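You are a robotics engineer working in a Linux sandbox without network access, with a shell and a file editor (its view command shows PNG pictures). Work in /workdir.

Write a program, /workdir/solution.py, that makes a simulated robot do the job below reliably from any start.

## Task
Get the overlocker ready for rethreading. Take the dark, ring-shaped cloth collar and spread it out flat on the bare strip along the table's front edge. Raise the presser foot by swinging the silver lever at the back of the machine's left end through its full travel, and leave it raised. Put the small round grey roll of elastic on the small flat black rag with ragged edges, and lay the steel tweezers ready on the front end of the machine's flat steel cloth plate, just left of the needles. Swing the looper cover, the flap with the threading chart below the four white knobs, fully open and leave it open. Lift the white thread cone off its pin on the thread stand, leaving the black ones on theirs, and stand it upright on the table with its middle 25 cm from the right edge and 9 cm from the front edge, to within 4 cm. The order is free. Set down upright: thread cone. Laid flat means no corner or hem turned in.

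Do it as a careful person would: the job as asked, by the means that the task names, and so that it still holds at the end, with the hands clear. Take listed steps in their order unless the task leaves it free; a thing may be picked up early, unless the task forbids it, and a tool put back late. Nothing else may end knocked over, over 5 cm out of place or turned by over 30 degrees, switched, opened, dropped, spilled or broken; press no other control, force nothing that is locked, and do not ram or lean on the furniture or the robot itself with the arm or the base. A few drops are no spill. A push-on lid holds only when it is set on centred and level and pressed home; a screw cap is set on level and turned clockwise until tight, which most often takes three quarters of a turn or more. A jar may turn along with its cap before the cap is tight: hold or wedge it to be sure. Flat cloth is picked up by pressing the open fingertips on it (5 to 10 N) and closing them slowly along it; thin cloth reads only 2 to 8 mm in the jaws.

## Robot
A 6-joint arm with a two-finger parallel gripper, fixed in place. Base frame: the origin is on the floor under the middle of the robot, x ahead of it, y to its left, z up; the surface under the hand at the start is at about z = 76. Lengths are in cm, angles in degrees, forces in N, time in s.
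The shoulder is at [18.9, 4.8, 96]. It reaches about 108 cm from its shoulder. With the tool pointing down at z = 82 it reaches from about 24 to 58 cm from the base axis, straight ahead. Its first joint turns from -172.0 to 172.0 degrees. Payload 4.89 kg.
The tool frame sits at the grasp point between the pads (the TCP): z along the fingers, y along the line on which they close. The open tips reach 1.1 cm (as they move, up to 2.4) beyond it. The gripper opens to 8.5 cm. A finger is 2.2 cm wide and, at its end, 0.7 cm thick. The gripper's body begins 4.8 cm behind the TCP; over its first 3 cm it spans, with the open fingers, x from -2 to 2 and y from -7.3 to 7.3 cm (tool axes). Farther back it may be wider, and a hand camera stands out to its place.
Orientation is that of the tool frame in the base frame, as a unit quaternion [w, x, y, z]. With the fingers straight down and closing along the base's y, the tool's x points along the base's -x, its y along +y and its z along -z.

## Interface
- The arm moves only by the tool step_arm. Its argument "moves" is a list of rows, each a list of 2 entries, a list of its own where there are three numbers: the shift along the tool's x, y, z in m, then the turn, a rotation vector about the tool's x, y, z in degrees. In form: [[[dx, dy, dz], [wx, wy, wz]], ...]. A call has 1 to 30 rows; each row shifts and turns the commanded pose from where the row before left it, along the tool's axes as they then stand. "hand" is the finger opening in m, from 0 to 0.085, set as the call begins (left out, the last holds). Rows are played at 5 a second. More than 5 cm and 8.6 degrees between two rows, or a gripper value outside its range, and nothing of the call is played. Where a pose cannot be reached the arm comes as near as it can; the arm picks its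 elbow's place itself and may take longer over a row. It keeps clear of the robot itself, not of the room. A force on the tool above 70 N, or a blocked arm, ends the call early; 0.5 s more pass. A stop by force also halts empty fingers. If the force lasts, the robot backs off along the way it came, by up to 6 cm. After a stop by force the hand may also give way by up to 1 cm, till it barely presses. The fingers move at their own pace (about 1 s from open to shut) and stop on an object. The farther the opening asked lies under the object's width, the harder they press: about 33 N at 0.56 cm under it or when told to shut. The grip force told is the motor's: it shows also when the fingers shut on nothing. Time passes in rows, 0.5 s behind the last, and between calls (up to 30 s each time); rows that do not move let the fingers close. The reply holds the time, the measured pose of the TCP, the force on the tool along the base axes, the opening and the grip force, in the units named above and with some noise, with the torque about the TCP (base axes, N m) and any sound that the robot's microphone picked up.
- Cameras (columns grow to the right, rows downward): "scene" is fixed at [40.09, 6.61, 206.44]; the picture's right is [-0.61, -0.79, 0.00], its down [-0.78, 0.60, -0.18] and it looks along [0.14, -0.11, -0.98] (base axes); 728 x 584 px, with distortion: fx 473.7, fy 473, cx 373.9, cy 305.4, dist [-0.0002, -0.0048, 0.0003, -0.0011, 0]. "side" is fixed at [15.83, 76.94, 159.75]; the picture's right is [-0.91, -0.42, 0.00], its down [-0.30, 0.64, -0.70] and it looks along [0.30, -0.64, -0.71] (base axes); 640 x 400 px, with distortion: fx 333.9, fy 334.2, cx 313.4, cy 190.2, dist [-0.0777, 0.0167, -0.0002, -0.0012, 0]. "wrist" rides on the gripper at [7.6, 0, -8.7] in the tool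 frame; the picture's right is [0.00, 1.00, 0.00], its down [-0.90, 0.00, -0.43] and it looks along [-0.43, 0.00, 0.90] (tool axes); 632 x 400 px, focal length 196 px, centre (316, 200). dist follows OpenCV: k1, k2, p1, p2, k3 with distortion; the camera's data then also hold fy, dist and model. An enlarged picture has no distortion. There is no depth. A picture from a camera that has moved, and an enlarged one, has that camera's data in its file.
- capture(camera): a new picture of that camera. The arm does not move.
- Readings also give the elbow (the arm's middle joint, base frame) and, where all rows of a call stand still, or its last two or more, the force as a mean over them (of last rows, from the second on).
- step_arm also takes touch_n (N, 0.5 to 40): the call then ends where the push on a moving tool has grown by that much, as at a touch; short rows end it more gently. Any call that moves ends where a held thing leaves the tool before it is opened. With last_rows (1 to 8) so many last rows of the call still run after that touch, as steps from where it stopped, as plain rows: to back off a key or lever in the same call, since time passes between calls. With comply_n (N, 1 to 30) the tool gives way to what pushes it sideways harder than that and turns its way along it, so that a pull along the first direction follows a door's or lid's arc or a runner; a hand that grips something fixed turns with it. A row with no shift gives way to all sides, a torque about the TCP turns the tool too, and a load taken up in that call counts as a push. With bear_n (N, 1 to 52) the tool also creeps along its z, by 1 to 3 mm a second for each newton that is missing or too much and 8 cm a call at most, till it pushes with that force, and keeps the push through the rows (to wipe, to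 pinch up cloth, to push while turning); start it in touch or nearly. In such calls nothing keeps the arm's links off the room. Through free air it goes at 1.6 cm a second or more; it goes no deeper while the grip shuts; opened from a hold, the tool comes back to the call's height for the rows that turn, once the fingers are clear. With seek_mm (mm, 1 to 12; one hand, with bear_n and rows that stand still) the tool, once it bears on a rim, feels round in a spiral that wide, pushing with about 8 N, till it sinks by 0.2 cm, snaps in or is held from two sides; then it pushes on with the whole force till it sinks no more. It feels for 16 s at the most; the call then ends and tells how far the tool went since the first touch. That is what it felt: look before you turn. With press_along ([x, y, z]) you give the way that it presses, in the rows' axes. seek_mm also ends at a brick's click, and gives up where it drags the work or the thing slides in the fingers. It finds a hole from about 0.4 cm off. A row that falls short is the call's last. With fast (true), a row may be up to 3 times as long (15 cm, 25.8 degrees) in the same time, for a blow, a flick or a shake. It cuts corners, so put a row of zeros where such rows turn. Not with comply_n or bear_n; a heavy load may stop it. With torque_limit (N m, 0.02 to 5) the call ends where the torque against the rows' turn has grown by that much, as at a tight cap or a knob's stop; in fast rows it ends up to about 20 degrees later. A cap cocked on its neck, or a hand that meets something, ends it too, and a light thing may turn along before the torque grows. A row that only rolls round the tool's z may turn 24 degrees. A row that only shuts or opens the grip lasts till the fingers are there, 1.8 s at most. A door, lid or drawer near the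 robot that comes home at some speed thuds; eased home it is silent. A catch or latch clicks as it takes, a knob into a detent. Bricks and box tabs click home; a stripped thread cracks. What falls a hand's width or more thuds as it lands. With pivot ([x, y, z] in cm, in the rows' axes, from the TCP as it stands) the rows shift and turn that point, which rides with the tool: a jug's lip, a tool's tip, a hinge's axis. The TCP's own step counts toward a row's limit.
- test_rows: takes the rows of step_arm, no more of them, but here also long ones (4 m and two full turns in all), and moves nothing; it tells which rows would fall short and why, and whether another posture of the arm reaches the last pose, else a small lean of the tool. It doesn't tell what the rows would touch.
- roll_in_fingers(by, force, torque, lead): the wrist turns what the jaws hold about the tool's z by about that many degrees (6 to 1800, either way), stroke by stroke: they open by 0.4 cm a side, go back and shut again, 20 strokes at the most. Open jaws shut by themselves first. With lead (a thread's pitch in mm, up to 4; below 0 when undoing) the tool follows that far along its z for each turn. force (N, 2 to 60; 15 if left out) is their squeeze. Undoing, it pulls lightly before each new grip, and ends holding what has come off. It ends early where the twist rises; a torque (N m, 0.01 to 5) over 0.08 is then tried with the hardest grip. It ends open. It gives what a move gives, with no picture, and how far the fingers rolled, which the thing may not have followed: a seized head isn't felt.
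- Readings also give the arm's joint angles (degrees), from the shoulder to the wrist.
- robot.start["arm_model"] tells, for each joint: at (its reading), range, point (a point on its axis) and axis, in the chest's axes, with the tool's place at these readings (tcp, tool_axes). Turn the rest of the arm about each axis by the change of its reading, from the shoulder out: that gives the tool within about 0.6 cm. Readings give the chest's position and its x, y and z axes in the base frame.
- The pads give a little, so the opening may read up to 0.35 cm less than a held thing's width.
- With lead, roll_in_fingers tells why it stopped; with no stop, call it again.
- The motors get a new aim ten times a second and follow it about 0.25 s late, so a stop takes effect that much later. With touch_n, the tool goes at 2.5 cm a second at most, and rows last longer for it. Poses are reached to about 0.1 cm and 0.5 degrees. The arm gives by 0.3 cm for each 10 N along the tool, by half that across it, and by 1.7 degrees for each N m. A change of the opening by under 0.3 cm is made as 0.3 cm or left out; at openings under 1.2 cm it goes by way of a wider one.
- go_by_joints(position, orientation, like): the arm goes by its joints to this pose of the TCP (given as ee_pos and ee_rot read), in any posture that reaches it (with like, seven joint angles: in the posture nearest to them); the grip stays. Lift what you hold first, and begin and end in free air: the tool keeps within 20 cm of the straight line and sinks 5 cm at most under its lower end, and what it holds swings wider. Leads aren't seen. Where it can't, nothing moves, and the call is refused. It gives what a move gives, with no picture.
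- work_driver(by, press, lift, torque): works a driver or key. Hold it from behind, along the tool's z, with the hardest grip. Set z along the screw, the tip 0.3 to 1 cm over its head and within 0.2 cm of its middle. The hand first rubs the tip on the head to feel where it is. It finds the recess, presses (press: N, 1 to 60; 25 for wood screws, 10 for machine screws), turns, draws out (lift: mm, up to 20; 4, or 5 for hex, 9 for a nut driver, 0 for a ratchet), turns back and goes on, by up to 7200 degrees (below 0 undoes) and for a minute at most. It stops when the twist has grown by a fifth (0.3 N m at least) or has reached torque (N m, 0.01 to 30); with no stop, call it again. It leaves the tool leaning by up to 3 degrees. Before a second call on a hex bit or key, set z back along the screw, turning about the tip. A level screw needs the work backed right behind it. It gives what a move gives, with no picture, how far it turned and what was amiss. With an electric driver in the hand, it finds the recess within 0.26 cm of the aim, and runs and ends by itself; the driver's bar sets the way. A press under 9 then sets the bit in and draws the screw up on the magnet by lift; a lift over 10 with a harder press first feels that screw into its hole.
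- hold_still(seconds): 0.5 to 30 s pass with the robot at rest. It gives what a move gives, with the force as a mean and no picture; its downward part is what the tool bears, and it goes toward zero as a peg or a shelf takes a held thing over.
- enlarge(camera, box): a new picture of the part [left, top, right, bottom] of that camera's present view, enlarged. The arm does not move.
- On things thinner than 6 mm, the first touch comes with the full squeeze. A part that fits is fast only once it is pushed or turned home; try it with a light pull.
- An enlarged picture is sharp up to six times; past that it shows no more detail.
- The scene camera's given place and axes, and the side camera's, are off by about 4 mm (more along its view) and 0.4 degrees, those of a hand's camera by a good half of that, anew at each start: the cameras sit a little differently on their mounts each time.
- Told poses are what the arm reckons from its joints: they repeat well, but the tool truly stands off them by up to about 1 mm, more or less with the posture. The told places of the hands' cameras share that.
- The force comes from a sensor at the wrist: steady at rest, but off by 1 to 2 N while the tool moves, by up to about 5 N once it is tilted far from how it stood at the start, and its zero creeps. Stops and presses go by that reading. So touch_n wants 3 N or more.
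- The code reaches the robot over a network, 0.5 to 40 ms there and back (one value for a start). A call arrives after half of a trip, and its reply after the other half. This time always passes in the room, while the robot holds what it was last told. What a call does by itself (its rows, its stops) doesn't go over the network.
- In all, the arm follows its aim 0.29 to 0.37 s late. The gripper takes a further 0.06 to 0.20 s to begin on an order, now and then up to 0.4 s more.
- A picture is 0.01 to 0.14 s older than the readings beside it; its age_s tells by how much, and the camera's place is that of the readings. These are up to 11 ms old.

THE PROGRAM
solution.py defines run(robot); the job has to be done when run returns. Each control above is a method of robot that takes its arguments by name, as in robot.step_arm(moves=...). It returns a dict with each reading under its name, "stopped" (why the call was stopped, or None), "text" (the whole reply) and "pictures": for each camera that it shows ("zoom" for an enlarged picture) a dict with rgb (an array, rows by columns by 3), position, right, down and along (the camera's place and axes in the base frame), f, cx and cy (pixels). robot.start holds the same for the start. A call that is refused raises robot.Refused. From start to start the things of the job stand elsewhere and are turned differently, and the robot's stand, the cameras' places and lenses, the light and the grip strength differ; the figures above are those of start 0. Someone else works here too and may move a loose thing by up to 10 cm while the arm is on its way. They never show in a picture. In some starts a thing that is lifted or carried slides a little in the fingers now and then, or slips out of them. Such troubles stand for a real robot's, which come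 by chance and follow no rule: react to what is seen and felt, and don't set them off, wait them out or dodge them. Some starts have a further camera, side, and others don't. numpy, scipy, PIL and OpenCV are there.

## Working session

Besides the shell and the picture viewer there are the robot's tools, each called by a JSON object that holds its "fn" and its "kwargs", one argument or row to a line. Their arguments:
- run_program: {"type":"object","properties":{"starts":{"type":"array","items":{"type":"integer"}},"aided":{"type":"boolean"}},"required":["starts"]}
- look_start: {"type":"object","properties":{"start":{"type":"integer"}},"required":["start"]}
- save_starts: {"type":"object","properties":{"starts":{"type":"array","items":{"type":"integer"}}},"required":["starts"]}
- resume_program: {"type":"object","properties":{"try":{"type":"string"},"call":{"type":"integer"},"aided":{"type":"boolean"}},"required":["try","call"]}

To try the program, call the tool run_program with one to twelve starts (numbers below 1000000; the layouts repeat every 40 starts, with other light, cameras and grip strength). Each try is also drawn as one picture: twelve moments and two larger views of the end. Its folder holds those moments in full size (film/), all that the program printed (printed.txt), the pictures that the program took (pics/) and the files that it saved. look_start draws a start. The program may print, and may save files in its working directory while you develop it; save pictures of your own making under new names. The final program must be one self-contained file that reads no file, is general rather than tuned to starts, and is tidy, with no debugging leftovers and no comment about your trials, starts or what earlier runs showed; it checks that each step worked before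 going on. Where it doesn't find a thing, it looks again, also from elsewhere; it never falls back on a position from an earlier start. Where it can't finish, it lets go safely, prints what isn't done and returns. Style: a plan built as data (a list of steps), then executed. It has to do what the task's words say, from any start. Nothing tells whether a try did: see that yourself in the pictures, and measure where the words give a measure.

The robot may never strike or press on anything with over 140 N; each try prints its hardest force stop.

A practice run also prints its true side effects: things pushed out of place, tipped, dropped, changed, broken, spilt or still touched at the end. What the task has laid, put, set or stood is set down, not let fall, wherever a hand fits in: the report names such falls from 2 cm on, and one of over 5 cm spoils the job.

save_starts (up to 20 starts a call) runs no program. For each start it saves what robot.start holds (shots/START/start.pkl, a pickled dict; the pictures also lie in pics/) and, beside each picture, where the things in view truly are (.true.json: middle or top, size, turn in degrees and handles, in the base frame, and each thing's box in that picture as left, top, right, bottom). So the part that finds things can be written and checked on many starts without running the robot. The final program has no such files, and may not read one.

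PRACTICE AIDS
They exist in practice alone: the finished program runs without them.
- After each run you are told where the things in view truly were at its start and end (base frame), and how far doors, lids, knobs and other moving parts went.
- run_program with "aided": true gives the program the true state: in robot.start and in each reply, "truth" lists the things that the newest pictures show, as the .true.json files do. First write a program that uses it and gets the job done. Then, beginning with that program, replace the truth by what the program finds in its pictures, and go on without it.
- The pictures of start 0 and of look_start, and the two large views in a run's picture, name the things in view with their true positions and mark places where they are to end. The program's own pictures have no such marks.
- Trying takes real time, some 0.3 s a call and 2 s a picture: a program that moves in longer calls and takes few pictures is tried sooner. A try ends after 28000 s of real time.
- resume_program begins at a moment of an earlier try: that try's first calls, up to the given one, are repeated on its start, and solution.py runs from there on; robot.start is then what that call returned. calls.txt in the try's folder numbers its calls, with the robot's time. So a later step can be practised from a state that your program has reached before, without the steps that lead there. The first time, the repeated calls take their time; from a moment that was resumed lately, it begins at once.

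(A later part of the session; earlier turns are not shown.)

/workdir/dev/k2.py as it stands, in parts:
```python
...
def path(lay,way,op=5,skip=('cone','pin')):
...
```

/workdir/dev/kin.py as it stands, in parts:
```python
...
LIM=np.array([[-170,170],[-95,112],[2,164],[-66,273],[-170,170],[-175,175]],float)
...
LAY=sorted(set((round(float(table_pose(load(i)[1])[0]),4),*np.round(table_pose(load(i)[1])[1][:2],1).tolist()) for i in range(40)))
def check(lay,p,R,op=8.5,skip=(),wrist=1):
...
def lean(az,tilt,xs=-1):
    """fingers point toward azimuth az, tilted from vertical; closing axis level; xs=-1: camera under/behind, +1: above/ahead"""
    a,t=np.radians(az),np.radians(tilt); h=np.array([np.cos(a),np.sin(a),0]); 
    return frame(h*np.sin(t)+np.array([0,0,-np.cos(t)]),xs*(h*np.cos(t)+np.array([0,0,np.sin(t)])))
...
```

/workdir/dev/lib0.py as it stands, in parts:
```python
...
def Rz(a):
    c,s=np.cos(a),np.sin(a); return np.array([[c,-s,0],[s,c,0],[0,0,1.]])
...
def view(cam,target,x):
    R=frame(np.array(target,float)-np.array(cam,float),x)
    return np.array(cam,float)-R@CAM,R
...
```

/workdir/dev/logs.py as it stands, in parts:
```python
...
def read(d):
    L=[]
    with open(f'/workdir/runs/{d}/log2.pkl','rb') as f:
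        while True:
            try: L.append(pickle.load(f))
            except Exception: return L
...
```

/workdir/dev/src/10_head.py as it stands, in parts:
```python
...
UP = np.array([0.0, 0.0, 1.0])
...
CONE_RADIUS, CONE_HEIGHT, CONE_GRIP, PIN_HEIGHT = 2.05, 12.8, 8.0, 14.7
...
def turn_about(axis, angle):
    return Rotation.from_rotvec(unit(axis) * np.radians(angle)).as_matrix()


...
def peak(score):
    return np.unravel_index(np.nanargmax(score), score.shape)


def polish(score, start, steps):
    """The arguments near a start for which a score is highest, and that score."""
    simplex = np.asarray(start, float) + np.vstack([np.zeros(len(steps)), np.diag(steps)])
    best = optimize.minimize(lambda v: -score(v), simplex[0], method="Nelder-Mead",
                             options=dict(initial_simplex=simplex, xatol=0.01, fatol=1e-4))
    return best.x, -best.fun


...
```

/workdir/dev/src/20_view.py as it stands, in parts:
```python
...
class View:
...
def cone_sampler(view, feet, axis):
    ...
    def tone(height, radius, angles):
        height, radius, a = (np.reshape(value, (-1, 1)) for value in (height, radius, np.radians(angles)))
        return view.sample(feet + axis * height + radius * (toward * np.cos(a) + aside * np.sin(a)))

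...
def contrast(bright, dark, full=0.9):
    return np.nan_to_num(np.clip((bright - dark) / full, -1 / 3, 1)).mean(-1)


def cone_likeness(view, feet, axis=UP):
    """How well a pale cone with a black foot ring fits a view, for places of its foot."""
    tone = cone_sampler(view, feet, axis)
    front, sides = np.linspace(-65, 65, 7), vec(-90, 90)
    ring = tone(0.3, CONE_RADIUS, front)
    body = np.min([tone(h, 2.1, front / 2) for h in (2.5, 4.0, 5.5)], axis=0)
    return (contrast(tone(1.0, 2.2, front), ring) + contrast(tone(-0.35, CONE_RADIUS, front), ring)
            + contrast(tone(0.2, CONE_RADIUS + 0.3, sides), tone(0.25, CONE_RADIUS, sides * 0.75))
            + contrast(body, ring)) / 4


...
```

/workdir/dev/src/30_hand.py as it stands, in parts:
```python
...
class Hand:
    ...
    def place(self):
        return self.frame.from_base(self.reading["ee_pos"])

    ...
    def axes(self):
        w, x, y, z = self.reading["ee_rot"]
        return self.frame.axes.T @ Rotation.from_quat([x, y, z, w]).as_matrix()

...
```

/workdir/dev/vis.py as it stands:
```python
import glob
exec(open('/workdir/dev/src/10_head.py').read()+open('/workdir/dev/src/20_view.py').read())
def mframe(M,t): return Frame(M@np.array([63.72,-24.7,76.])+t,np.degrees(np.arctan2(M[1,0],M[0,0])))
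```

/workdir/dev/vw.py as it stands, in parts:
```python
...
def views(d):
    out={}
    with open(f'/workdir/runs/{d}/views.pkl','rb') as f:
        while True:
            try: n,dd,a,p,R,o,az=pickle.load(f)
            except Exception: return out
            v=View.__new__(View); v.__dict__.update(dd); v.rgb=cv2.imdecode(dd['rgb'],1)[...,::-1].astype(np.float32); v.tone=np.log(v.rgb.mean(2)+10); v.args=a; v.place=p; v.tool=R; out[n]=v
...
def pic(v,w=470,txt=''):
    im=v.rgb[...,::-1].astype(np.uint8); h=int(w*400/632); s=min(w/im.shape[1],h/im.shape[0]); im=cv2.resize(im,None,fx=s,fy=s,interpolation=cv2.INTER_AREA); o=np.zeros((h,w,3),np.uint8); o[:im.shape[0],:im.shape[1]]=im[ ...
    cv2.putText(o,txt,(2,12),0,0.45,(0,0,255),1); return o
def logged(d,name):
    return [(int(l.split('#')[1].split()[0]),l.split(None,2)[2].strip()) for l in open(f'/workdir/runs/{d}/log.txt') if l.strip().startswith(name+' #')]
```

```bash
cd /workdir; grep -n "STEP\|find_cone\|grip_ly\|cone_in_hand" runs/045_start10/log.txt | head -50; awk 'NR>=60 && NR<=125' runs/045_start10/log.txt | cut -c1-130
```

```text
1:STEP find the table and the machine
14:STEP stand the white cone on the table
18:    find_cone #5 [ 14.48 -32.7   16.03]
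23:    cone_in_hand #6 (array([ 14.76, -32.61,  31.95]), array([-0.03, -0.  ,  1.  ]))
33:STEP stand the white cone on the table
37:    find_cone #8 None
40:    find_cone #10 None
43:    find_cone #12 None
46:    find_cone #14 None
61:    find_cone #21 None
63:    find_cone #22 None
69:STEP stand the white cone on the table
73:    find_cone #24 None
76:    find_cone #26 [  8.   -22.84  13.64]
83:    cone_in_hand #27 (array([-32.03, -18.94,   5.78]), array([-0.11, -0.05,  0.99]))
89:    find_cone #28 None
91:    find_cone #29 None
93:STEP stand the white cone on the table
100:STEP stand the white cone on the table
104:    find_cone #31 None
107:    find_cone #33 None
110:    find_cone #35 None
113:    find_cone #37 None
122:    grip_lying_cone #39 (0, -23)
127:    cone_in_hand #40 (array([-32.41, -19.47,   5.67]), array([-0.05, -0.03,  1.  ]))
133:    find_cone #41 [-33.2  -19.82   0.17]
136:    find_cone #42 [-33.22 -19.86   0.19]
143:STEP stand the white cone on the table
147:    find_cone #44 None
150:    find_cone #46 None
153:    find_cone #48 None
156:    find_cone #50 None
167:    grip_lying_cone #53 (0, -23)
172:    cone_in_hand #54 (array([-32.29, -19.46,   5.61]), array([-0.07, -0.03,  1.  ]))
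178:    find_cone #55 [-33.21 -19.79   0.21]
      play 7 None  [-42.7  -24.53  18.93] F [0.4, -0.1, 1.4] op 7.6 t 115.0 
    find_cone #21 None
      play 3 None  [-43.13 -22.79  18.89] F [0.4, -1.0, 0.5] op 7.6 t 116.2 
    find_cone #22 None
      play 5 None  [-43.12 -22.78  18.99] F [0.3, -0.8, 0.8] op 7.6 t 117.1 
      play 2 None  [-43.12 -22.78  18.98] F [0.4, -0.8, 0.8] op 7.6 t 118.1 
      play 3 8.5  [-43.12 -22.78  18.99] F [0.3, -0.5, 0.8] op 8.52 t 119.8 
      play 12 None {'touch_n': 15} [-46.19 -27.81  26.28] F [0.5, -0.5, 0.6] op 8.52 t 125.0 
      play 8 None  [-16.97 -25.08  24.07] F [-0.1, -0.1, -0.2] op 8.52 t 127.3 
STEP stand the white cone on the table
      play 7 None  [-13.98 -17.97  30.04] F [0.3, -1.3, 0.2] op 8.52 t 129.3 
      play 3 None  [ -6.02 -26.62  34.7 ] F [0.4, -1.0, 0.9] op 8.52 t 130.5 
      play 4 None  [ -0.65 -17.36  34.73] F [-0.1, -1.7, 0.7] op 8.52 t 132.0 
    find_cone #24 None
      play 6 None  [-10.63 -23.07  31.43] F [0.2, -1.0, 1.0] op 8.52 t 134.2 
      play 4 None  [ -7.77 -12.69  31.32] F [0.1, -1.6, 0.1] op 8.47 t 135.7 
    find_cone #26 [  8.   -22.84  13.64]
      play 6 8  [  2.21 -25.28  24.2 ] F [0.1, -0.2, 1.4] op 8.0 t 137.9 
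      play 9 None {'touch_n': 5} [  9.92 -23.15  20.61] F [-0.5, -1.2, 1.4] op 8.0 t 142.0 
      play 4 3  [  9.91 -23.15  20.61] F [-0.5, -1.2, 1.6] op 3.72 t 144.3 
      play 29 None {'touch_n': 20} [ -1.11 -31.25  16.65] F [0.2, -0.4, 0.9] op 3.72 t 150.7 
      play 4 None  [-11.98 -33.01  17.05] F [0.3, -1.4, 0.6] op 3.72 t 152.3 
      play 9 None  [-33.06 -19.71  14.05] F [0.3, -0.5, 1.2] op 3.72 t 154.7 
    cone_in_hand #27 (array([-32.03, -18.94,   5.78]), array([-0.11, -0.05,  0.99]))
      play 3 None  [-34.25 -20.63  10.28] F [-0.2, -0.5, 1.6] op 3.72 t 156.4 
      play 13 None {'touch_n': 3} [-34.22 -20.67   8.47] F [0.1, -0.3, 2.1] op 3.72 t 158.3 stopped in row 7: the force on the too
      play 3 7.5  [-34.22 -20.67   8.47] F [-0.3, -0.4, 1.3] op 7.51 t 160.2 
      play 5 None  [-34.23 -20.62  18.49] F [0.4, -0.5, 0.9] op 7.51 t 161.8 
      play 3 None  [-42.61 -24.5   18.81] F [0.3, -0.3, 0.9] op 7.51 t 163.0 
    find_cone #28 None
      play 3 None  [-43.09 -22.82  18.82] F [0.6, -1.2, 0.6] op 7.51 t 164.1 
    find_cone #29 None
CHECK stand the white cone on the table False
STEP stand the white cone on the table
      play 9 None  [-42.98 -22.76  19.91] F [0.6, -1.0, 0.3] op 7.51 t 165.3 
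      play 2 None  [-42.99 -22.76  19.91] F [0.5, -0.6, 0.3] op 7.51 t 166.4 
      play 3 8.5  [-42.99 -22.76  19.91] F [0.2, -1.0, 0.4] op 8.52 t 167.8 
      play 12 None {'touch_n': 15} [-46.02 -27.8   27.11] F [0.5, -0.5, 0.7] op 8.52 t 173.1 
      play 7 None  [-13.98 -18.11  30.02] F [-0.4, -1.7, 0.8] op 8.52 t 175.2 
      play 7 None  [-16.96 -18.09  24.  ] F [0.3, -0.3, 0.7] op 8.52 t 177.2 
STEP stand the white cone on the table
      play 7 None  [-14.06 -18.01  30.03] F [0.2, -1.5, 0.6] op 8.52 t 179.3 
      play 3 None  [ -5.97 -26.6   34.71] F [-0.2, -0.5, 1.0] op 8.52 t 180.6 
      play 4 None  [ -0.78 -17.32  34.76] F [-0.9, -1.8, 0.1] op 8.52 t 182.1 
    find_cone #31 None
      play 6 None  [-10.52 -23.1   31.36] F [0.2, -1.6, 1.6] op 8.52 t 184.4 
      play 4 None  [ -7.87 -12.7   31.41] F [0.0, -2.2, 0.6] op 8.52 t 185.8 
    find_cone #33 None
      play 2 None  [ -0.06 -14.59  34.66] F [-0.1, -0.9, 0.5] op 8.52 t 187.2 
      play 4 None  [ 5.31 -5.27 34.83] F [-0.3, -2.2, 0.3] op 8.52 t 188.7 
    find_cone #35 None
      play 9 None  [-12.16 -36.58  34.78] F [0.2, -0.9, 0.3] op 8.52 t 191.5 
      play 4 None  [ -6.75 -27.26  34.69] F [-0.3, -1.7, -0.3] op 8.52 t 193.0 
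    find_cone #37 None
      play 4 None  [-13.96 -18.04  29.96] F [0.7, -1.6, 0.6] op 8.52 t 194.8 
      play 8 None  [-32.08 -19.81  28.61] F [0.3, -0.6, 0.0] op 8.52 t 197.0 
    find_lying_cone #38 (array([-28.37, -17.66,   2.  ]), array([0.9 , 0.43, 0.  ]))
      play 2 None  [-27.31 -17.66  30.47] F [-0.2, -0.8, 0.4] op 8.52 t 204.0 
    find_lying_cone #39 (array([-28.2 , -17.62,   2.  ]), array([0.91, 0.41, 0.  ]))
      play 5 6.8  [-23.83 -15.75   9.32] F [-0.4, -0.9, 0.0] op 6.79 t 211.1 
      play 15 None {'touch_n': 5} [-26.43 -16.7    2.74] F [0.1, -0.4, 0.2] op 6.79 t 214.8 
      play 4 3  [-26.42 -16.69   2.75] F [-0.4, 0.0, 0.1] op 3.72 t 216.8 
    grip_lying_cone #39 (0, -23)
      play 3 None  [-26.42 -16.73   7.75] F [-1.2, -0.2, -1.6] op 3.72 t 218.0 
      play 7 None  [-29.14 -19.79   7.99] F [-0.8, -0.9, -0.6] op 3.72 t 220.1 
      play 11 None  [-29.13 -19.86  14.04] F [0.0, -0.5, 0.2] op 3.72 t 222.9 
```

```bash
cd /workdir/dev; cat > /tmp/a.py <<'E'
import sys; sys.path.insert(0,'/workdir/dev')
from vw import *
import vis
ims=[]
for d,n in (('045_start10',27),('045_start10',40),('044_start1',34),('045_start1',None),('045_start12',None),('045_start10',6)):
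    if n is None: n=logged(d,'cone_in_hand')[1][0]
    v=views(d)[n]; print(d,n,dict(logged(d,'cone_in_hand'))[n])
    at,across=v.place+0.3*v.tool[:,2],v.tool[:,1]
    row=[]
    for t in range(-40,41,8):
        ax=turn_about(across,t)@UP
        s=[(float(cone_likeness(v,at-ax*l+across*y,ax)),l) for l in np.arange(5,12.5,0.1) for y in (-0.1,0,0.1)]
        row.append('%d:%.2f/%.1f'%(t,*max(s)))
    print('  ',' '.join(row))
    ims.append(pic(v,470,d+' %d'%n))
cv2.imwrite('/workdir/dev/m.png',np.vstack([np.hstack(ims[i:i+2]) for i in (0,2,4)]))
E
python /tmp/a.py
```

```text
045_start10 27 (array([-32.03, -18.94,   5.78]), array([-0.11, -0.05,  0.99]))
   -40:0.26/12.1 -32:0.66/11.3 -24:0.63/9.8 -16:0.68/8.9 -8:0.79/8.3 0:0.87/7.9 8:0.93/7.9 16:0.73/7.9 24:0.58/8.0 32:0.34/8.4 40:0.35/7.1
045_start10 40 (array([-32.41, -19.47,   5.67]), array([-0.05, -0.03,  1.  ]))
   -40:0.03/8.6 -32:0.76/12.3 -24:0.79/10.4 -16:0.92/9.2 -8:1.00/8.6 0:0.76/7.9 8:0.53/7.8 16:0.40/8.1 24:0.26/8.3 32:0.28/6.7 40:0.30/7.8
044_start1 34 (array([-28.95, -18.19,   5.83]), array([-0.45, -0.15,  0.88]))
   -40:0.51/11.5 -32:0.72/9.7 -24:0.69/8.6 -16:0.68/7.9 -8:0.62/7.5 0:0.62/7.0 8:0.52/8.2 16:0.51/6.9 24:0.55/7.2 32:0.47/8.1 40:0.44/8.5
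045_start1 33 (array([-30.85, -18.94,   5.78]), array([-0.25, -0.08,  0.96]))
   -40:0.54/6.0 -32:0.57/9.6 -24:0.76/9.0 -16:0.84/8.3 -8:0.65/7.5 0:0.49/7.0 8:0.52/7.0 16:0.44/7.3 24:0.58/7.6 32:0.68/7.6 40:0.66/7.8
045_start12 33 (array([-31.84, -19.76,   6.49]), array([0.02, 0.03, 1.  ]))
   -40:0.54/7.8 -32:0.57/7.0 -24:0.57/9.3 -16:0.51/8.2 -8:0.55/7.9 0:0.69/7.5 8:0.63/7.5 16:0.55/6.5 24:0.61/7.8 32:0.48/8.0 40:0.45/8.2
045_start10 6 (array([ 14.76, -32.61,  31.95]), array([-0.03, -0.  ,  1.  ]))
   -40:0.02/10.3 -32:0.73/12.2 -24:0.73/10.2 -16:0.84/9.1 -8:0.92/8.4 0:0.85/7.8 8:0.63/7.8 16:0.46/7.9 24:0.42/8.3 32:0.52/8.9 40:0.53/9.1
```

View /workdir/dev/m.png

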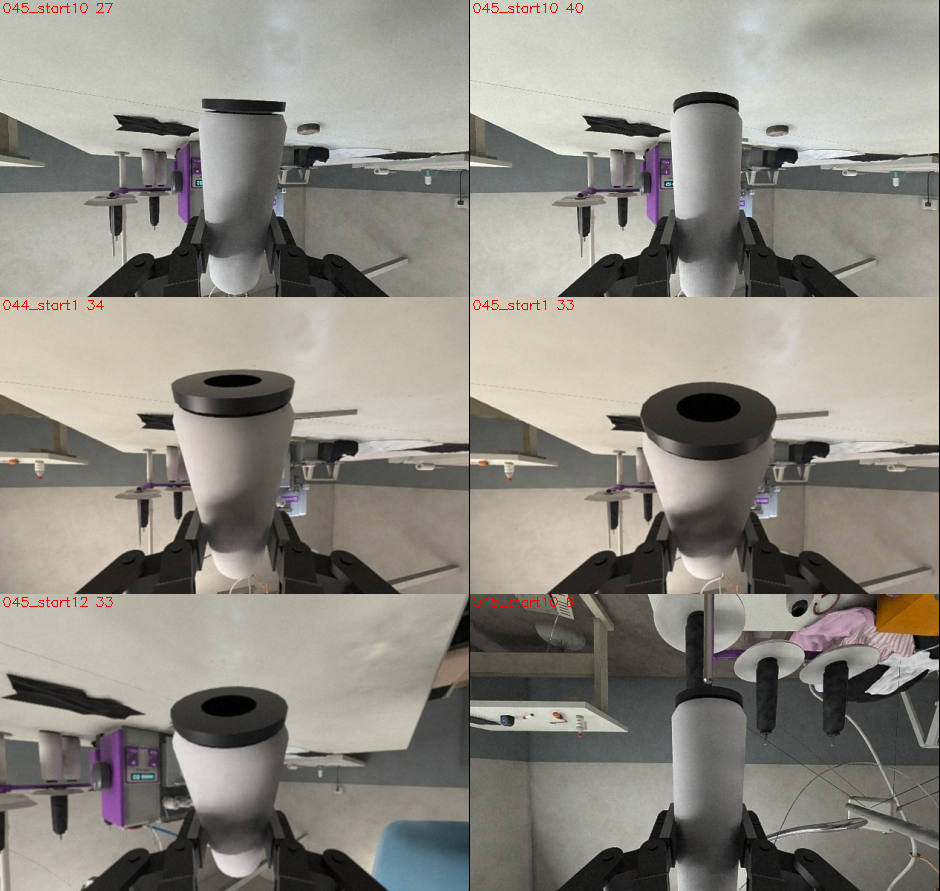

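```bash
cd /workdir/dev; python - <<'E'
def sub(f,a,b):
    s=open(f).read(); assert s.count(a)==1,(f,a,s.count(a)); open(f,'w').write(s.replace(a,b))
V='src/20_view.py'; J='src/40_job.py'
sub(V,"(np.reshape(value, (-1, 1)) for value in (height, radius, np.radians(angles)))","(np.asarray(value)[..., None] for value in (height, radius, np.radians(angles)))")
sub(V,'''    """How well a pale cone with a black foot ring fits a view, for places of its foot."""
''','''    """How well a pale cone with a black foot ring fits a view, for places of its foot.

    Seen from below, the ring's outline is its far edge.
    """
''')
sub(V,'''    body = np.min([tone(h, 2.1, front / 2) for h in (2.5, 4.0, 5.5)], axis=0)
    return (contrast(tone(1.0, 2.2, front), ring) + contrast(tone(-0.35, CONE_RADIUS, front), ring)
''','''    edge = CONE_RADIUS * np.sign((view.eye - feet) @ axis)[..., None]
    body = np.min([tone(h, 2.1, front / 2) for h in (2.5, 4.0, 5.5)], axis=0)
    return (contrast(tone(1.0, 2.2, front), ring) + contrast(tone(-0.35, edge, front), tone(0.3, edge, front))
''')
E
head -20 vis.py; sed -i 's/range(-40,41,8)/range(-40,65,6)/' /tmp/a.py; python /tmp/a.py
cat > /tmp/k.py <<'E'
import sys; sys.path.insert(0,'/workdir/dev')
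from kin import *
O=np.array([63.72,-24.7,76.]); v=lambda *a:np.array(a,float)
def J1(l):
    a,tx,ty=l; return (v(6,0,0)-v(tx,ty,0))@Rz(a)-O*[1,1,0]
def facing(l,p): return float(np.interp(np.linalg.norm((p-J1(l))[:2]),[29,43,60,80,95],[50,25,10,10,-10]))
def vp(t,d,az,el):
    R=lean(az,80-el); h=v(np.cos(np.radians(az)),np.sin(np.radians(az)),0); s=h*np.cos(np.radians(el))-v(0,0,1)*np.sin(np.radians(el)); return t-d*s-R@v(7.6,0,-8.7),R
print(LIM)
for p in (v(-32.7,-20.4,3),v(-22,-27,3),v(-2,-33,3)):
  print(p)
  for l in LAY:
    out=[]
    for a in (0,-20,20):
        q,R=vp(p,28,facing(l,p)+a,38); o=check(l,O+q,R,8); out.append(None if o[0] is None else str(np.round(o[0]).astype(int).tolist()))
    print('  ',np.round(J1(l)[:2]),*out)
E
python /tmp/k.py
```

```text
import glob
exec(open('/workdir/dev/src/10_head.py').read()+open('/workdir/dev/src/20_view.py').read())
def mframe(M,t): return Frame(M@np.array([63.72,-24.7,76.])+t,np.degrees(np.arctan2(M[1,0],M[0,0])))
045_start10 27 (array([-32.03, -18.94,   5.78]), array([-0.11, -0.05,  0.99]))
   -40:0.26/12.1 -34:0.63/11.8 -28:0.64/10.5 -22:0.68/9.5 -16:0.68/8.9 -10:0.82/8.4 -4:0.74/7.9 2:0.79/7.8 8:0.93/7.9 14:0.73/7.9 20:0.70/8.0 26:0.61/8.1 32:0.25/7.5 38:0.38/7.8 44:0.36/7.5 50:0.41/7.8 56:0.53/5.0 62:0.45/5.0
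045_start10 40 (array([-32.41, -19.47,   5.67]), array([-0.05, -0.03,  1.  ]))
   -40:0.03/8.6 -34:0.34/12.4 -28:0.79/11.2 -22:0.80/10.1 -16:0.92/9.2 -10:1.00/8.7 -4:1.00/8.2 2:0.75/7.9 8:0.53/7.8 14:0.43/7.9 20:0.35/8.0 26:0.29/8.2 32:0.19/6.7 38:0.25/7.7 44:0.37/8.0 50:0.35/7.8 56:0.43/5.0 62:0.46/5.1
044_start1 34 (array([-28.95, -18.19,   5.83]), array([-0.45, -0.15,  0.88]))
   -40:0.51/11.5 -34:0.71/10.2 -28:0.71/9.1 -22:0.69/8.4 -16:0.68/7.9 -10:0.64/7.5 -4:0.62/7.1 2:0.63/7.0 8:0.52/8.2 14:0.55/6.9 20:0.51/8.1 26:0.54/7.9 32:0.53/7.9 38:0.51/8.2 44:0.27/8.0 50:0.31/8.3 56:0.45/6.3 62:0.42/8.7
045_start1 33 (array([-30.85, -18.94,   5.78]), array([-0.25, -0.08,  0.96]))
   -40:0.54/6.0 -34:0.56/9.9 -28:0.66/9.3 -22:0.77/8.9 -16:0.84/8.3 -10:0.79/7.8 -4:0.64/7.5 2:0.50/7.1 8:0.52/7.0 14:0.43/7.1 20:0.46/7.4 26:0.68/7.6 32:0.68/7.6 38:0.76/7.4 44:0.55/7.9 50:0.29/7.4 56:0.48/8.1 62:0.45/8.4
045_start12 33 (array([-31.84, -19.76,   6.49]), array([0.02, 0.03, 1.  ]))
   -40:0.54/7.8 -34:0.56/7.2 -28:0.55/6.7 -22:0.59/8.9 -16:0.51/8.2 -10:0.56/7.9 -4:0.61/7.5 2:0.68/7.5 8:0.63/7.5 14:0.54/6.3 20:0.57/7.6 26:0.63/7.8 32:0.56/7.5 38:0.62/7.9 44:0.32/7.8 50:0.35/5.9 56:0.41/8.1 62:0.48/5.0
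045_start10 6 (array([ 14.76, -32.61,  31.95]), array([-0.03, -0.  ,  1.  ]))
   -40:0.02/10.3 -34:0.34/12.1 -28:0.72/11.1 -22:0.76/9.9 -16:0.84/9.1 -10:0.92/8.6 -4:0.96/8.1 2:0.80/7.8 8:0.63/7.8 14:0.53/7.8 20:0.52/8.0 26:0.45/8.3 32:0.47/8.5 38:0.48/9.0 44:0.35/9.9 50:0.31/9.9 56:0.31/5.1 62:0.45/5.1
[[-170.  170.]
 [ -95.  112.]
 [   2.  164.]
 [ -66.  273.]
 [-170.  170.]
 [-175.  175.]]
[-32.7 -20.4   3. ]
   [-58.  45.] [-102, 33, 81, 95, 52, -119] [-104, 23, 101, 120, 48, -96] [-98, 45, 56, 73, 58, -137]
   [-58.  35.] [-104, 20, 99, 100, 52, -121] [-107, 10, 117, 121, 48, -99] [-100, 31, 80, 82, 59, -138]
   [-58.  25.] [-105, 12, 109, 95, 56, -131] [-110, 1, 125, 111, 50, -113] [-99, 23, 93, 82, 63, -145]
   [-58.  15.] [-106, 3, 118, 91, 60, -139] [-114, -10, 132, 99, 54, -126] [-98, 14, 105, 83, 66, -151]
   [-58.   5.] [-103, -3, 123, 85, 65, -149] [-114, -17, 135, 87, 61, -141] [-93, 7, 112, 81, 71, -158]
   [-58.  -5.] [-99, -12, 130, 81, 70, -156] [-115, -27, 140, 77, 67, -152] [-87, -1, 121, 80, 74, -162]
   [-63.  30.] [-100, 15, 107, 104, 51, -118] [-102, 5, 124, 126, 48, -95] [-96, 26, 89, 86, 58, -135]
   [-63.  20.] [-100, 7, 116, 99, 54, -127] [-105, -5, 132, 114, 49, -108] [-94, 18, 100, 86, 61, -142]
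   [-63.  10.] [-100, -3, 125, 94, 57, -135] [-108, -18, 139, 101, 52, -121] [-92, 9, 111, 86, 64, -146]
   [-59.   0.] [-55, -7, 127, 85, 65, -149] [-68, -23, 138, 84, 61, -142] [-44, 3, 116, 82, 71, -157]
   [-59.  30.] [-58, 16, 105, 100, 53, -123] [-61, 6, 122, 120, 49, -101] [-53, 27, 87, 84, 59, -139]
[-22. -27.   3.]
   [-58.  45.] [-93, 43, 66, 97, 49, -107] [-93, 32, 89, 127, 48, -81] [-91, 59, 31, 66, 55, -128]
   [-58.  35.] [-94, 30, 88, 105, 49, -108] [-94, 21, 107, 133, 48, -82] [-91, 42, 64, 81, 55, -129]
   [-58.  25.] [-94, 18, 105, 111, 50, -109] [-95, 9, 122, 136, 48, -83] [-91, 28, 86, 90, 55, -129]
   [-58.  15.] [-94, 8, 117, 109, 51, -115] [-96, -3, 133, 130, 48, -91] [-90, 19, 100, 92, 56, -132]
   [-58.   5.] [-94, -2, 126, 104, 53, -122] [-98, -16, 141, 117, 49, -102] [-88, 10, 111, 92, 58, -137]
   [-58.  -5.] [-93, -12, 134, 98, 54, -128] [-100, -31, 147, 101, 50, -113] [-84, 1, 120, 91, 60, -140]
   [-63.  30.] [-89, 25, 96, 113, 49, -102] [-89, 17, 113, 140, 49, -75] [-87, 36, 74, 89, 53, -124]
   [-63.  20.] [-89, 14, 112, 118, 49, -102] [-89, 6, 128, 144, 49, -75] [-86, 24, 94, 96, 53, -123]
   [-63.  10.] [-88, 4, 123, 116, 49, -107] [-89, -6, 138, 138, 48, -81] [-84, 15, 106, 98, 54, -127]
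   [-59.   0.] [-46, -6, 131, 105, 52, -120] [-51, -21, 145, 117, 48, -100] [-40, 6, 116, 93, 58, -135]
   [-59.  30.] [-47, 25, 95, 110, 49, -106] [-48, 17, 113, 136, 48, -80] [-44, 36, 74, 86, 54, -127]
[ -2. -33.   3.]
   [-58.  45.] [-78, 48, 64, 131, 52, -61] [-74, 42, 78, 154, 62, -36] [-79, 62, 34, 96, 48, -89]
   [-58.  35.] [-77, 40, 76, 128, 49, -73] [-74, 34, 92, 154, 57, -45] [-78, 52, 51, 96, 48, -100]
   [-58.  25.] [-76, 33, 86, 123, 48, -84] [-74, 27, 102, 151, 53, -56] [-75, 44, 63, 94, 50, -110]
   [-58.  15.] [-74, 23, 103, 132, 48, -81] [-71, 18, 116, 158, 54, -53] [-73, 32, 83, 104, 49, -107]
   [-58.   5.] [-70, 14, 117, 140, 49, -77] [-66, 10, 129, 166, 56, -48] [-70, 22, 100, 113, 49, -104]
   [-58.  -5.] [-66, 5, 129, 147, 50, -71] [-59, 2, 139, 172, 60, -41] [-66, 13, 114, 121, 48, -99]
   [-63.  30.] [-72, 38, 81, 134, 50, -67] [-69, 33, 94, 158, 60, -40] [-73, 48, 58, 103, 48, -95]
   [-63.  20.] [-71, 32, 91, 131, 49, -77] [-67, 26, 105, 157, 56, -49] [-71, 41, 69, 101, 49, -103]
   [-63.  10.] [-67, 23, 106, 140, 49, -73] [-63, 18, 118, 164, 58, -45] [-68, 31, 88, 111, 48, -100]
   [-59.   0.] [-22, 12, 121, 145, 49, -72] [-16, 9, 132, 170, 59, -43] [-22, 19, 105, 118, 48, -100]
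   [-59.  30.] [-30, 38, 81, 129, 49, -74] [-27, 32, 96, 155, 57, -46] [-31, 48, 57, 98, 49, -101]
```

```bash
cd /workdir/dev; cat > /tmp/a.py <<'E'
import sys; sys.path.insert(0,'/workdir/dev')
from vw import *
ims=[]
def proj(v,P):
    l=(P-v.eye)@v.axes.T; return v.centre+v.focal*l[:,:2]/l[:,2:]
for d,n in (('045_start10',27),('045_start10',40),('044_start1',34),('045_start1',33),('045_start12',33),('045_start10',6)):
    v=views(d)[n]
    at,across,z=v.place+0.3*v.tool[:,2],v.tool[:,1],v.tool[:,2]
    best=[]
    for t in range(-30,65,4):
        ax=turn_about(across,t)@UP; fw=np.cross(across,ax)
        L,Oo=np.meshgrid(np.arange(5,12.5,0.1),np.arange(-2,2.01,0.1))
        s=cone_likeness(v,at-ax*L[...,None]+fw*Oo[...,None],ax); i=peak(s); best.append((round(float(s[i]),2),t,round(L[i],1),round(Oo[i],1)))
    print(d,n,sorted(best)[::-1][:7])
    s,t,l,o=max(best); ax=turn_about(across,t)@UP; fw=np.cross(across,ax); foot=at-ax*l+fw*o
    a=np.radians(np.arange(0,360,6))[:,None]
    for h,r in ((0,2.05),(0.6,2.05),(1,2.2)):
        for u,w in proj(v,foot+ax*h+r*(fw*np.cos(a)+across*np.sin(a))): cv2.circle(v.rgb,(int(u),int(w)),1,(255,0,0) if h==0 else (0,255,0),-1)
    ims.append(pic(v,600,d+' %d'%n)[40:260,150:450])
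cv2.imwrite('/workdir/dev/m.png',np.vstack([np.hstack(ims[i:i+3]) for i in (0,3)]))
E
sed -i 's/v.rgb=cv2.imdecode(dd\[.rgb.\],1)\[...,::-1\].astype(np.float32)/v.rgb=np.ascontiguousarray(cv2.imdecode(dd["rgb"],1)[...,::-1].astype(np.float32))/' vw.py; python /tmp/a.py
```

```text
045_start10 27 [(0.96, 18, np.float64(8.2), np.float64(2.0)), (0.92, 6, np.float64(8.2), np.float64(1.9)), (0.91, 2, np.float64(8.3), np.float64(1.4)), (0.9, 14, np.float64(8.2), np.float64(1.6)), (0.89, 10, np.float64(8.2), np.float64(1.8)), (0.87, -6, np.float64(8.2), np.float64(0.1)), (0.85, -10, np.float64(8.5), np.float64(0.2))]
045_start10 40 [(1.0, 6, np.float64(8.4), np.float64(1.9)), (1.0, 2, np.float64(8.5), np.float64(1.4)), (1.0, -2, np.float64(8.5), np.float64(0.8)), (1.0, -6, np.float64(8.6), np.float64(0.4)), (1.0, -10, np.float64(8.6), np.float64(-0.1)), (0.99, -14, np.float64(8.4), np.float64(-0.8)), (0.91, -18, np.float64(7.9), np.float64(-1.7))]
044_start1 34 [(0.74, -10, np.float64(8.5), np.float64(2.0)), (0.74, -14, np.float64(8.8), np.float64(1.8)), (0.74, -18, np.float64(9.0), np.float64(1.4)), (0.73, -30, np.float64(9.6), np.float64(0.2)), (0.72, -2, np.float64(7.8), np.float64(1.8)), (0.72, -22, np.float64(9.0), np.float64(0.8)), (0.72, -26, np.float64(9.6), np.float64(0.8))]
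045_start1 33 [(0.91, 2, np.float64(7.8), np.float64(1.8)), (0.9, -2, np.float64(7.8), np.float64(1.2)), (0.89, -6, np.float64(7.8), np.float64(0.7)), (0.84, -10, np.float64(7.8), np.float64(0.2)), (0.83, 6, np.float64(7.7), np.float64(2.0)), (0.83, -14, np.float64(8.9), np.float64(1.1)), (0.83, -18, np.float64(8.4), np.float64(-0.1))]
045_start12 33 [(0.79, 30, np.float64(7.8), np.float64(2.0)), (0.76, 34, np.float64(7.7), np.float64(1.9)), (0.75, 42, np.float64(7.1), np.float64(2.0)), (0.74, 26, np.float64(7.9), np.float64(1.5)), (0.72, 38, np.float64(7.0), np.float64(2.0)), (0.72, 14, np.float64(7.8), np.float64(2.0)), (0.72, 10, np.float64(7.8), np.float64(2.0))]
045_start10 6 [(0.99, 2, np.float64(8.3), np.float64(1.2)), (0.98, 6, np.float64(8.3), np.float64(1.8)), (0.97, -2, np.float64(8.4), np.float64(0.8)), (0.95, -6, np.float64(7.9), np.float64(-0.5)), (0.92, -10, np.float64(9.0), np.float64(0.7)), (0.91, 10, np.float64(8.2), np.float64(2.0)), (0.91, -14, np.float64(8.9), np.float64(0.0))]
```

View /workdir/dev/m.png

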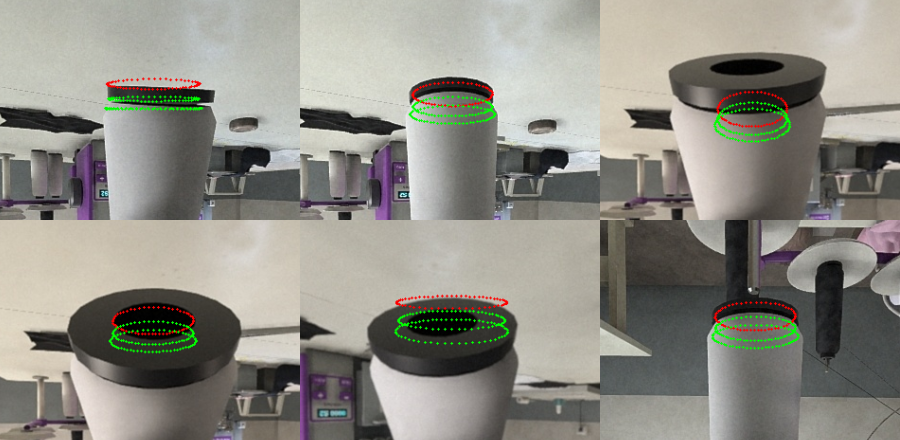

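```bash
cd /workdir/dev; cat > /tmp/a.py <<'E'
import sys; sys.path.insert(0,'/workdir/dev')
from vw import *
import os,glob
ims=[]
def proj(v,P):
    l=(P-v.eye)@v.axes.T; return v.centre+v.focal*l[:,:2]/l[:,2:]
def fit(v):
    at,across=v.place+0.3*v.tool[:,2],v.tool[:,1]
    v.tone=np.maximum(v.tone,np.percentile(v.tone,75)-0.9)
    def pose(w):
        axis=turn_about(across,w[1])@UP
        return at-axis*w[0]+across*w[2],axis
    L,S=np.meshgrid(np.arange(5,12.5,0.15),np.arange(-0.45,0.46,0.15))
    best=[]
    for t in range(-30,61,3):
        ax=turn_about(across,t)@UP
        s=cone_likeness(v,at-ax*L[...,None]+across*S[...,None],ax); i=peak(s); best.append((float(s[i]),L[i],t,S[i]))
    g=max(best)[1:]
    lk=lambda w: float(cone_likeness(v,*pose(w)))
    b,_=polish(lambda w: lk(w)+0.008*w[1],g,[0.15,2,0.1])
    return pose(b),b,lk(b)
cases=[('045_start10',27),('044_start1',34),('045_start1',33),('045_start12',33)]
for d in sorted(os.path.basename(p) for p in glob.glob('/workdir/runs/04[1-5]_start*')):
    if os.path.exists(f'/workdir/runs/{d}/views.pkl'):
        cases+=[(d,n) for n,s in logged(d,'cone_in_hand') if (d,n) not in cases]
print(len(cases)); last=None; res=[]
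for d,n in cases:
    if d!=last: V=views(d); last=d
    v=V[n]; (foot,ax),b,s=fit(v); old=dict(logged(d,'cone_in_hand'))[n]
    res.append((d,n,'pin' if v.place[2]>30 else 'goal',b,s))
    fw=np.cross(v.tool[:,1],ax); a=np.radians(np.arange(0,360,6))[:,None]
    for h,r in ((0,2.05),(0.6,2.05)):
        for u,w in proj(v,foot+ax*h+r*(fw*np.cos(a)+v.tool[:,1]*np.sin(a))): cv2.circle(v.rgb,(int(u),int(w)),1,(255,0,0) if h==0 else (0,255,0),-1)
    im=pic(v,500)[40:210,160:340].copy(); cv2.putText(im,'%s/%d %.0f'%(d[1:].replace('_start','_'),n,b[1]),(2,12),0,0.4,(0,0,255),1)
    if len(ims)<4 or abs(b[1]+3)>4 or s<0.7: ims.append(im)
for k in ('pin','goal'):
    print(k,' '.join('%.1f/%.0f/%.2f'%(r[3][0],r[3][1],r[4]) for r in res if r[2]==k))
ims=ims[:30]; ims+=[ims[0]*0]*(-len(ims)%6)
cv2.imwrite('/workdir/dev/m.png',np.vstack([np.hstack(ims[i:i+6]) for i in range(0,len(ims),6)]))
E
python /tmp/a.py
```

```text
81
pin 8.7/-10/0.67 8.7/-10/0.66 7.7/-1/0.65 8.1/0/0.60 8.6/-11/0.67 8.2/-11/0.69 8.9/-14/0.62 7.7/-0/0.64 8.7/-9/0.64 7.8/-2/0.63 8.7/-14/0.64 8.7/-10/0.65 9.0/-14/0.73 8.7/-10/0.67 8.6/-9/0.66 8.7/-11/0.65 8.8/-14/0.65 8.7/-10/0.64 8.6/-10/0.63 9.0/-13/0.69 8.5/-9/0.68 11.3/1/0.86 11.1/-7/0.79 8.7/-13/0.67 7.9/-1/0.62 8.4/-8/0.64 8.9/-12/0.71 8.5/-9/0.69 8.7/-9/0.64 8.6/-14/0.73 8.6/-10/0.64 8.0/-1/0.62
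goal 7.9/15/0.72 8.0/31/0.61 7.6/41/0.65 7.6/34/0.69 7.7/1/0.74 8.3/-2/0.73 8.4/-0/0.74 8.0/-1/0.76 8.1/-3/0.79 8.2/-1/0.72 8.8/-2/0.76 8.4/-1/0.77 8.5/-5/0.79 8.5/-5/0.78 8.4/-2/0.73 8.0/-2/0.74 8.6/3/0.80 8.7/-4/0.79 8.3/1/0.75 8.2/-6/0.75 8.4/-4/0.72 8.3/3/0.73 8.5/-3/0.76 8.2/-3/0.77 8.6/13/0.74 8.6/-5/0.84 8.5/-6/0.82 8.5/-2/0.84 8.6/-6/0.83 8.5/-4/0.83 7.9/-5/0.71 8.4/-3/0.75 8.3/-3/0.74 8.1/4/0.73 8.3/-4/0.75 8.1/-4/0.74 8.3/-4/0.77 8.6/-5/0.77 8.2/-4/0.77 8.6/-5/0.79 8.2/-3/0.78 9.0/-6/0.86 8.6/-5/0.82 8.1/-1/0.75 8.0/-3/0.76 8.0/-4/0.78 8.4/-5/0.80 8.0/-4/0.78 8.3/-7/0.79
```

View /workdir/dev/m.png

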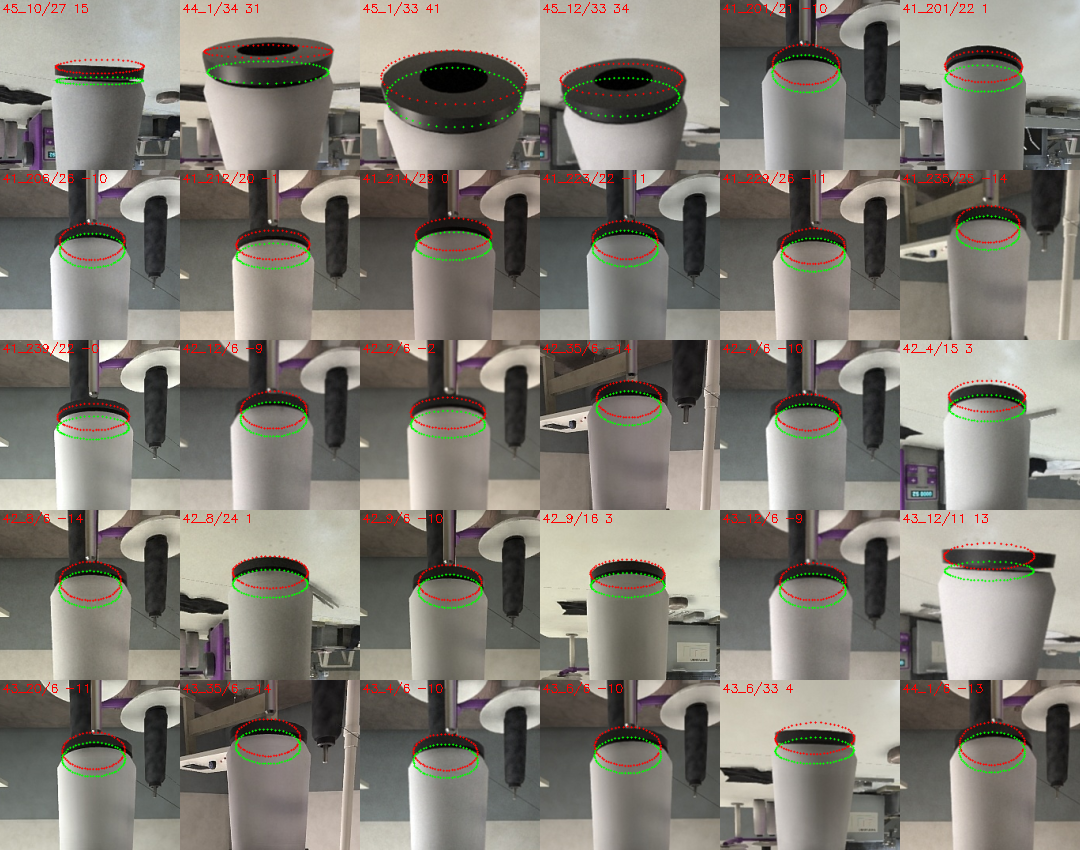

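```bash
cd /workdir/dev; for f in 1.15 1.4; do sed "s/75)-0.9)/75)-$f)/; s#dev/m.png#dev/m_$f.png#" /tmp/a.py > /tmp/a_$f.py; (python /tmp/a_$f.py > /tmp/o_$f.txt &) ; done; sleep 100; wait; cat /tmp/o_1.15.txt /tmp/o_1.4.txt
```

```text
81
pin 7.9/-1/0.82 8.7/-10/0.83 7.9/-4/0.85 8.2/-2/0.80 7.8/-1/0.82 7.7/-3/0.86 8.7/-8/0.81 7.8/-3/0.83 8.6/-6/0.81 8.0/-4/0.82 8.8/-15/0.81 8.6/-9/0.82 8.0/-1/0.83 8.8/-11/0.84 8.1/-3/0.82 7.8/-0/0.82 8.6/-13/0.84 8.0/-1/0.81 8.0/-3/0.82 8.7/-9/0.80 8.5/-9/0.85 11.0/2/0.92 10.5/-2/0.87 8.3/-6/0.81 8.9/-12/0.81 8.4/-8/0.83 8.8/-11/0.85 8.5/-10/0.85 8.1/-2/0.80 7.8/-3/0.86 8.2/-4/0.81 8.4/-6/0.82
goal 7.9/14/0.82 8.0/30/0.65 7.8/41/0.70 7.7/35/0.77 8.0/-0/0.86 8.7/-2/0.84 8.0/1/0.85 8.0/-2/0.87 8.1/-3/0.88 8.1/0/0.85 8.5/-1/0.88 8.4/-3/0.88 8.5/-5/0.88 8.3/-4/0.87 8.6/-5/0.86 7.9/-2/0.86 8.6/3/0.90 8.7/-4/0.89 8.2/1/0.87 8.2/-6/0.89 8.6/-6/0.87 8.1/3/0.84 8.5/-2/0.88 8.0/-2/0.88 8.7/23/0.86 8.6/-5/0.91 8.4/-6/0.90 8.3/1/0.90 8.6/-7/0.92 8.5/-4/0.91 7.9/-4/0.84 8.4/-5/0.85 8.0/-2/0.87 8.1/4/0.84 8.2/-3/0.87 8.0/-4/0.87 8.1/-4/0.89 8.6/-5/0.89 8.0/-3/0.88 8.5/-4/0.89 8.4/-5/0.88 8.9/-6/0.93 8.6/-5/0.90 8.0/-1/0.87 8.0/-2/0.88 8.3/-5/0.88 8.4/-5/0.89 8.0/-3/0.88 8.2/-4/0.89
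81
pin 7.9/-2/0.94 8.6/-8/0.95 7.8/-2/0.94 8.5/-5/0.92 8.0/-4/0.93 7.8/-5/0.93 8.6/-6/0.90 7.8/-2/0.95 8.5/-6/0.87 8.3/-7/0.93 8.5/-7/0.91 8.4/-6/0.93 8.3/-5/0.94 8.1/-2/0.97 8.2/-5/0.93 8.0/-3/0.93 8.4/-9/0.92 8.0/-1/0.90 8.0/-3/0.94 8.5/-6/0.89 8.0/-2/0.92 11.0/2/0.96 10.3/-2/0.93 8.4/-9/0.87 8.8/-11/0.92 7.9/-2/0.91 7.9/0/0.94 8.0/-3/0.95 8.1/-3/0.90 7.7/-2/0.97 8.4/-6/0.94 8.8/-11/0.92
goal 7.9/15/0.89 7.9/31/0.72 7.5/40/0.77 7.5/33/0.84 7.9/0/0.96 8.5/-4/0.96 8.0/1/0.95 8.0/-1/0.95 7.7/-2/0.95 8.1/0/0.95 8.4/-1/0.97 8.4/-3/0.95 8.2/-4/0.95 8.3/-4/0.95 8.1/-2/0.96 7.9/-2/0.96 8.6/2/0.96 8.2/-4/0.96 8.1/2/0.96 7.9/-3/0.97 8.6/-6/0.95 8.0/4/0.94 8.4/-2/0.97 8.1/-3/0.96 8.7/22/0.92 8.4/-5/0.97 8.2/-6/0.96 8.2/-1/0.96 8.3/-5/0.96 8.4/-3/0.96 7.9/-4/0.95 8.0/-3/0.97 7.9/-2/0.96 8.1/4/0.92 8.1/-3/0.97 8.0/-4/0.97 8.2/-4/0.97 8.4/-4/0.97 7.9/-3/0.97 8.5/-4/0.94 8.1/-4/0.96 8.8/-6/0.98 8.4/-5/0.96 7.7/1/0.96 8.0/-2/0.97 8.0/-4/0.96 8.0/-3/0.96 8.2/-5/0.97 8.2/-4/0.96
```

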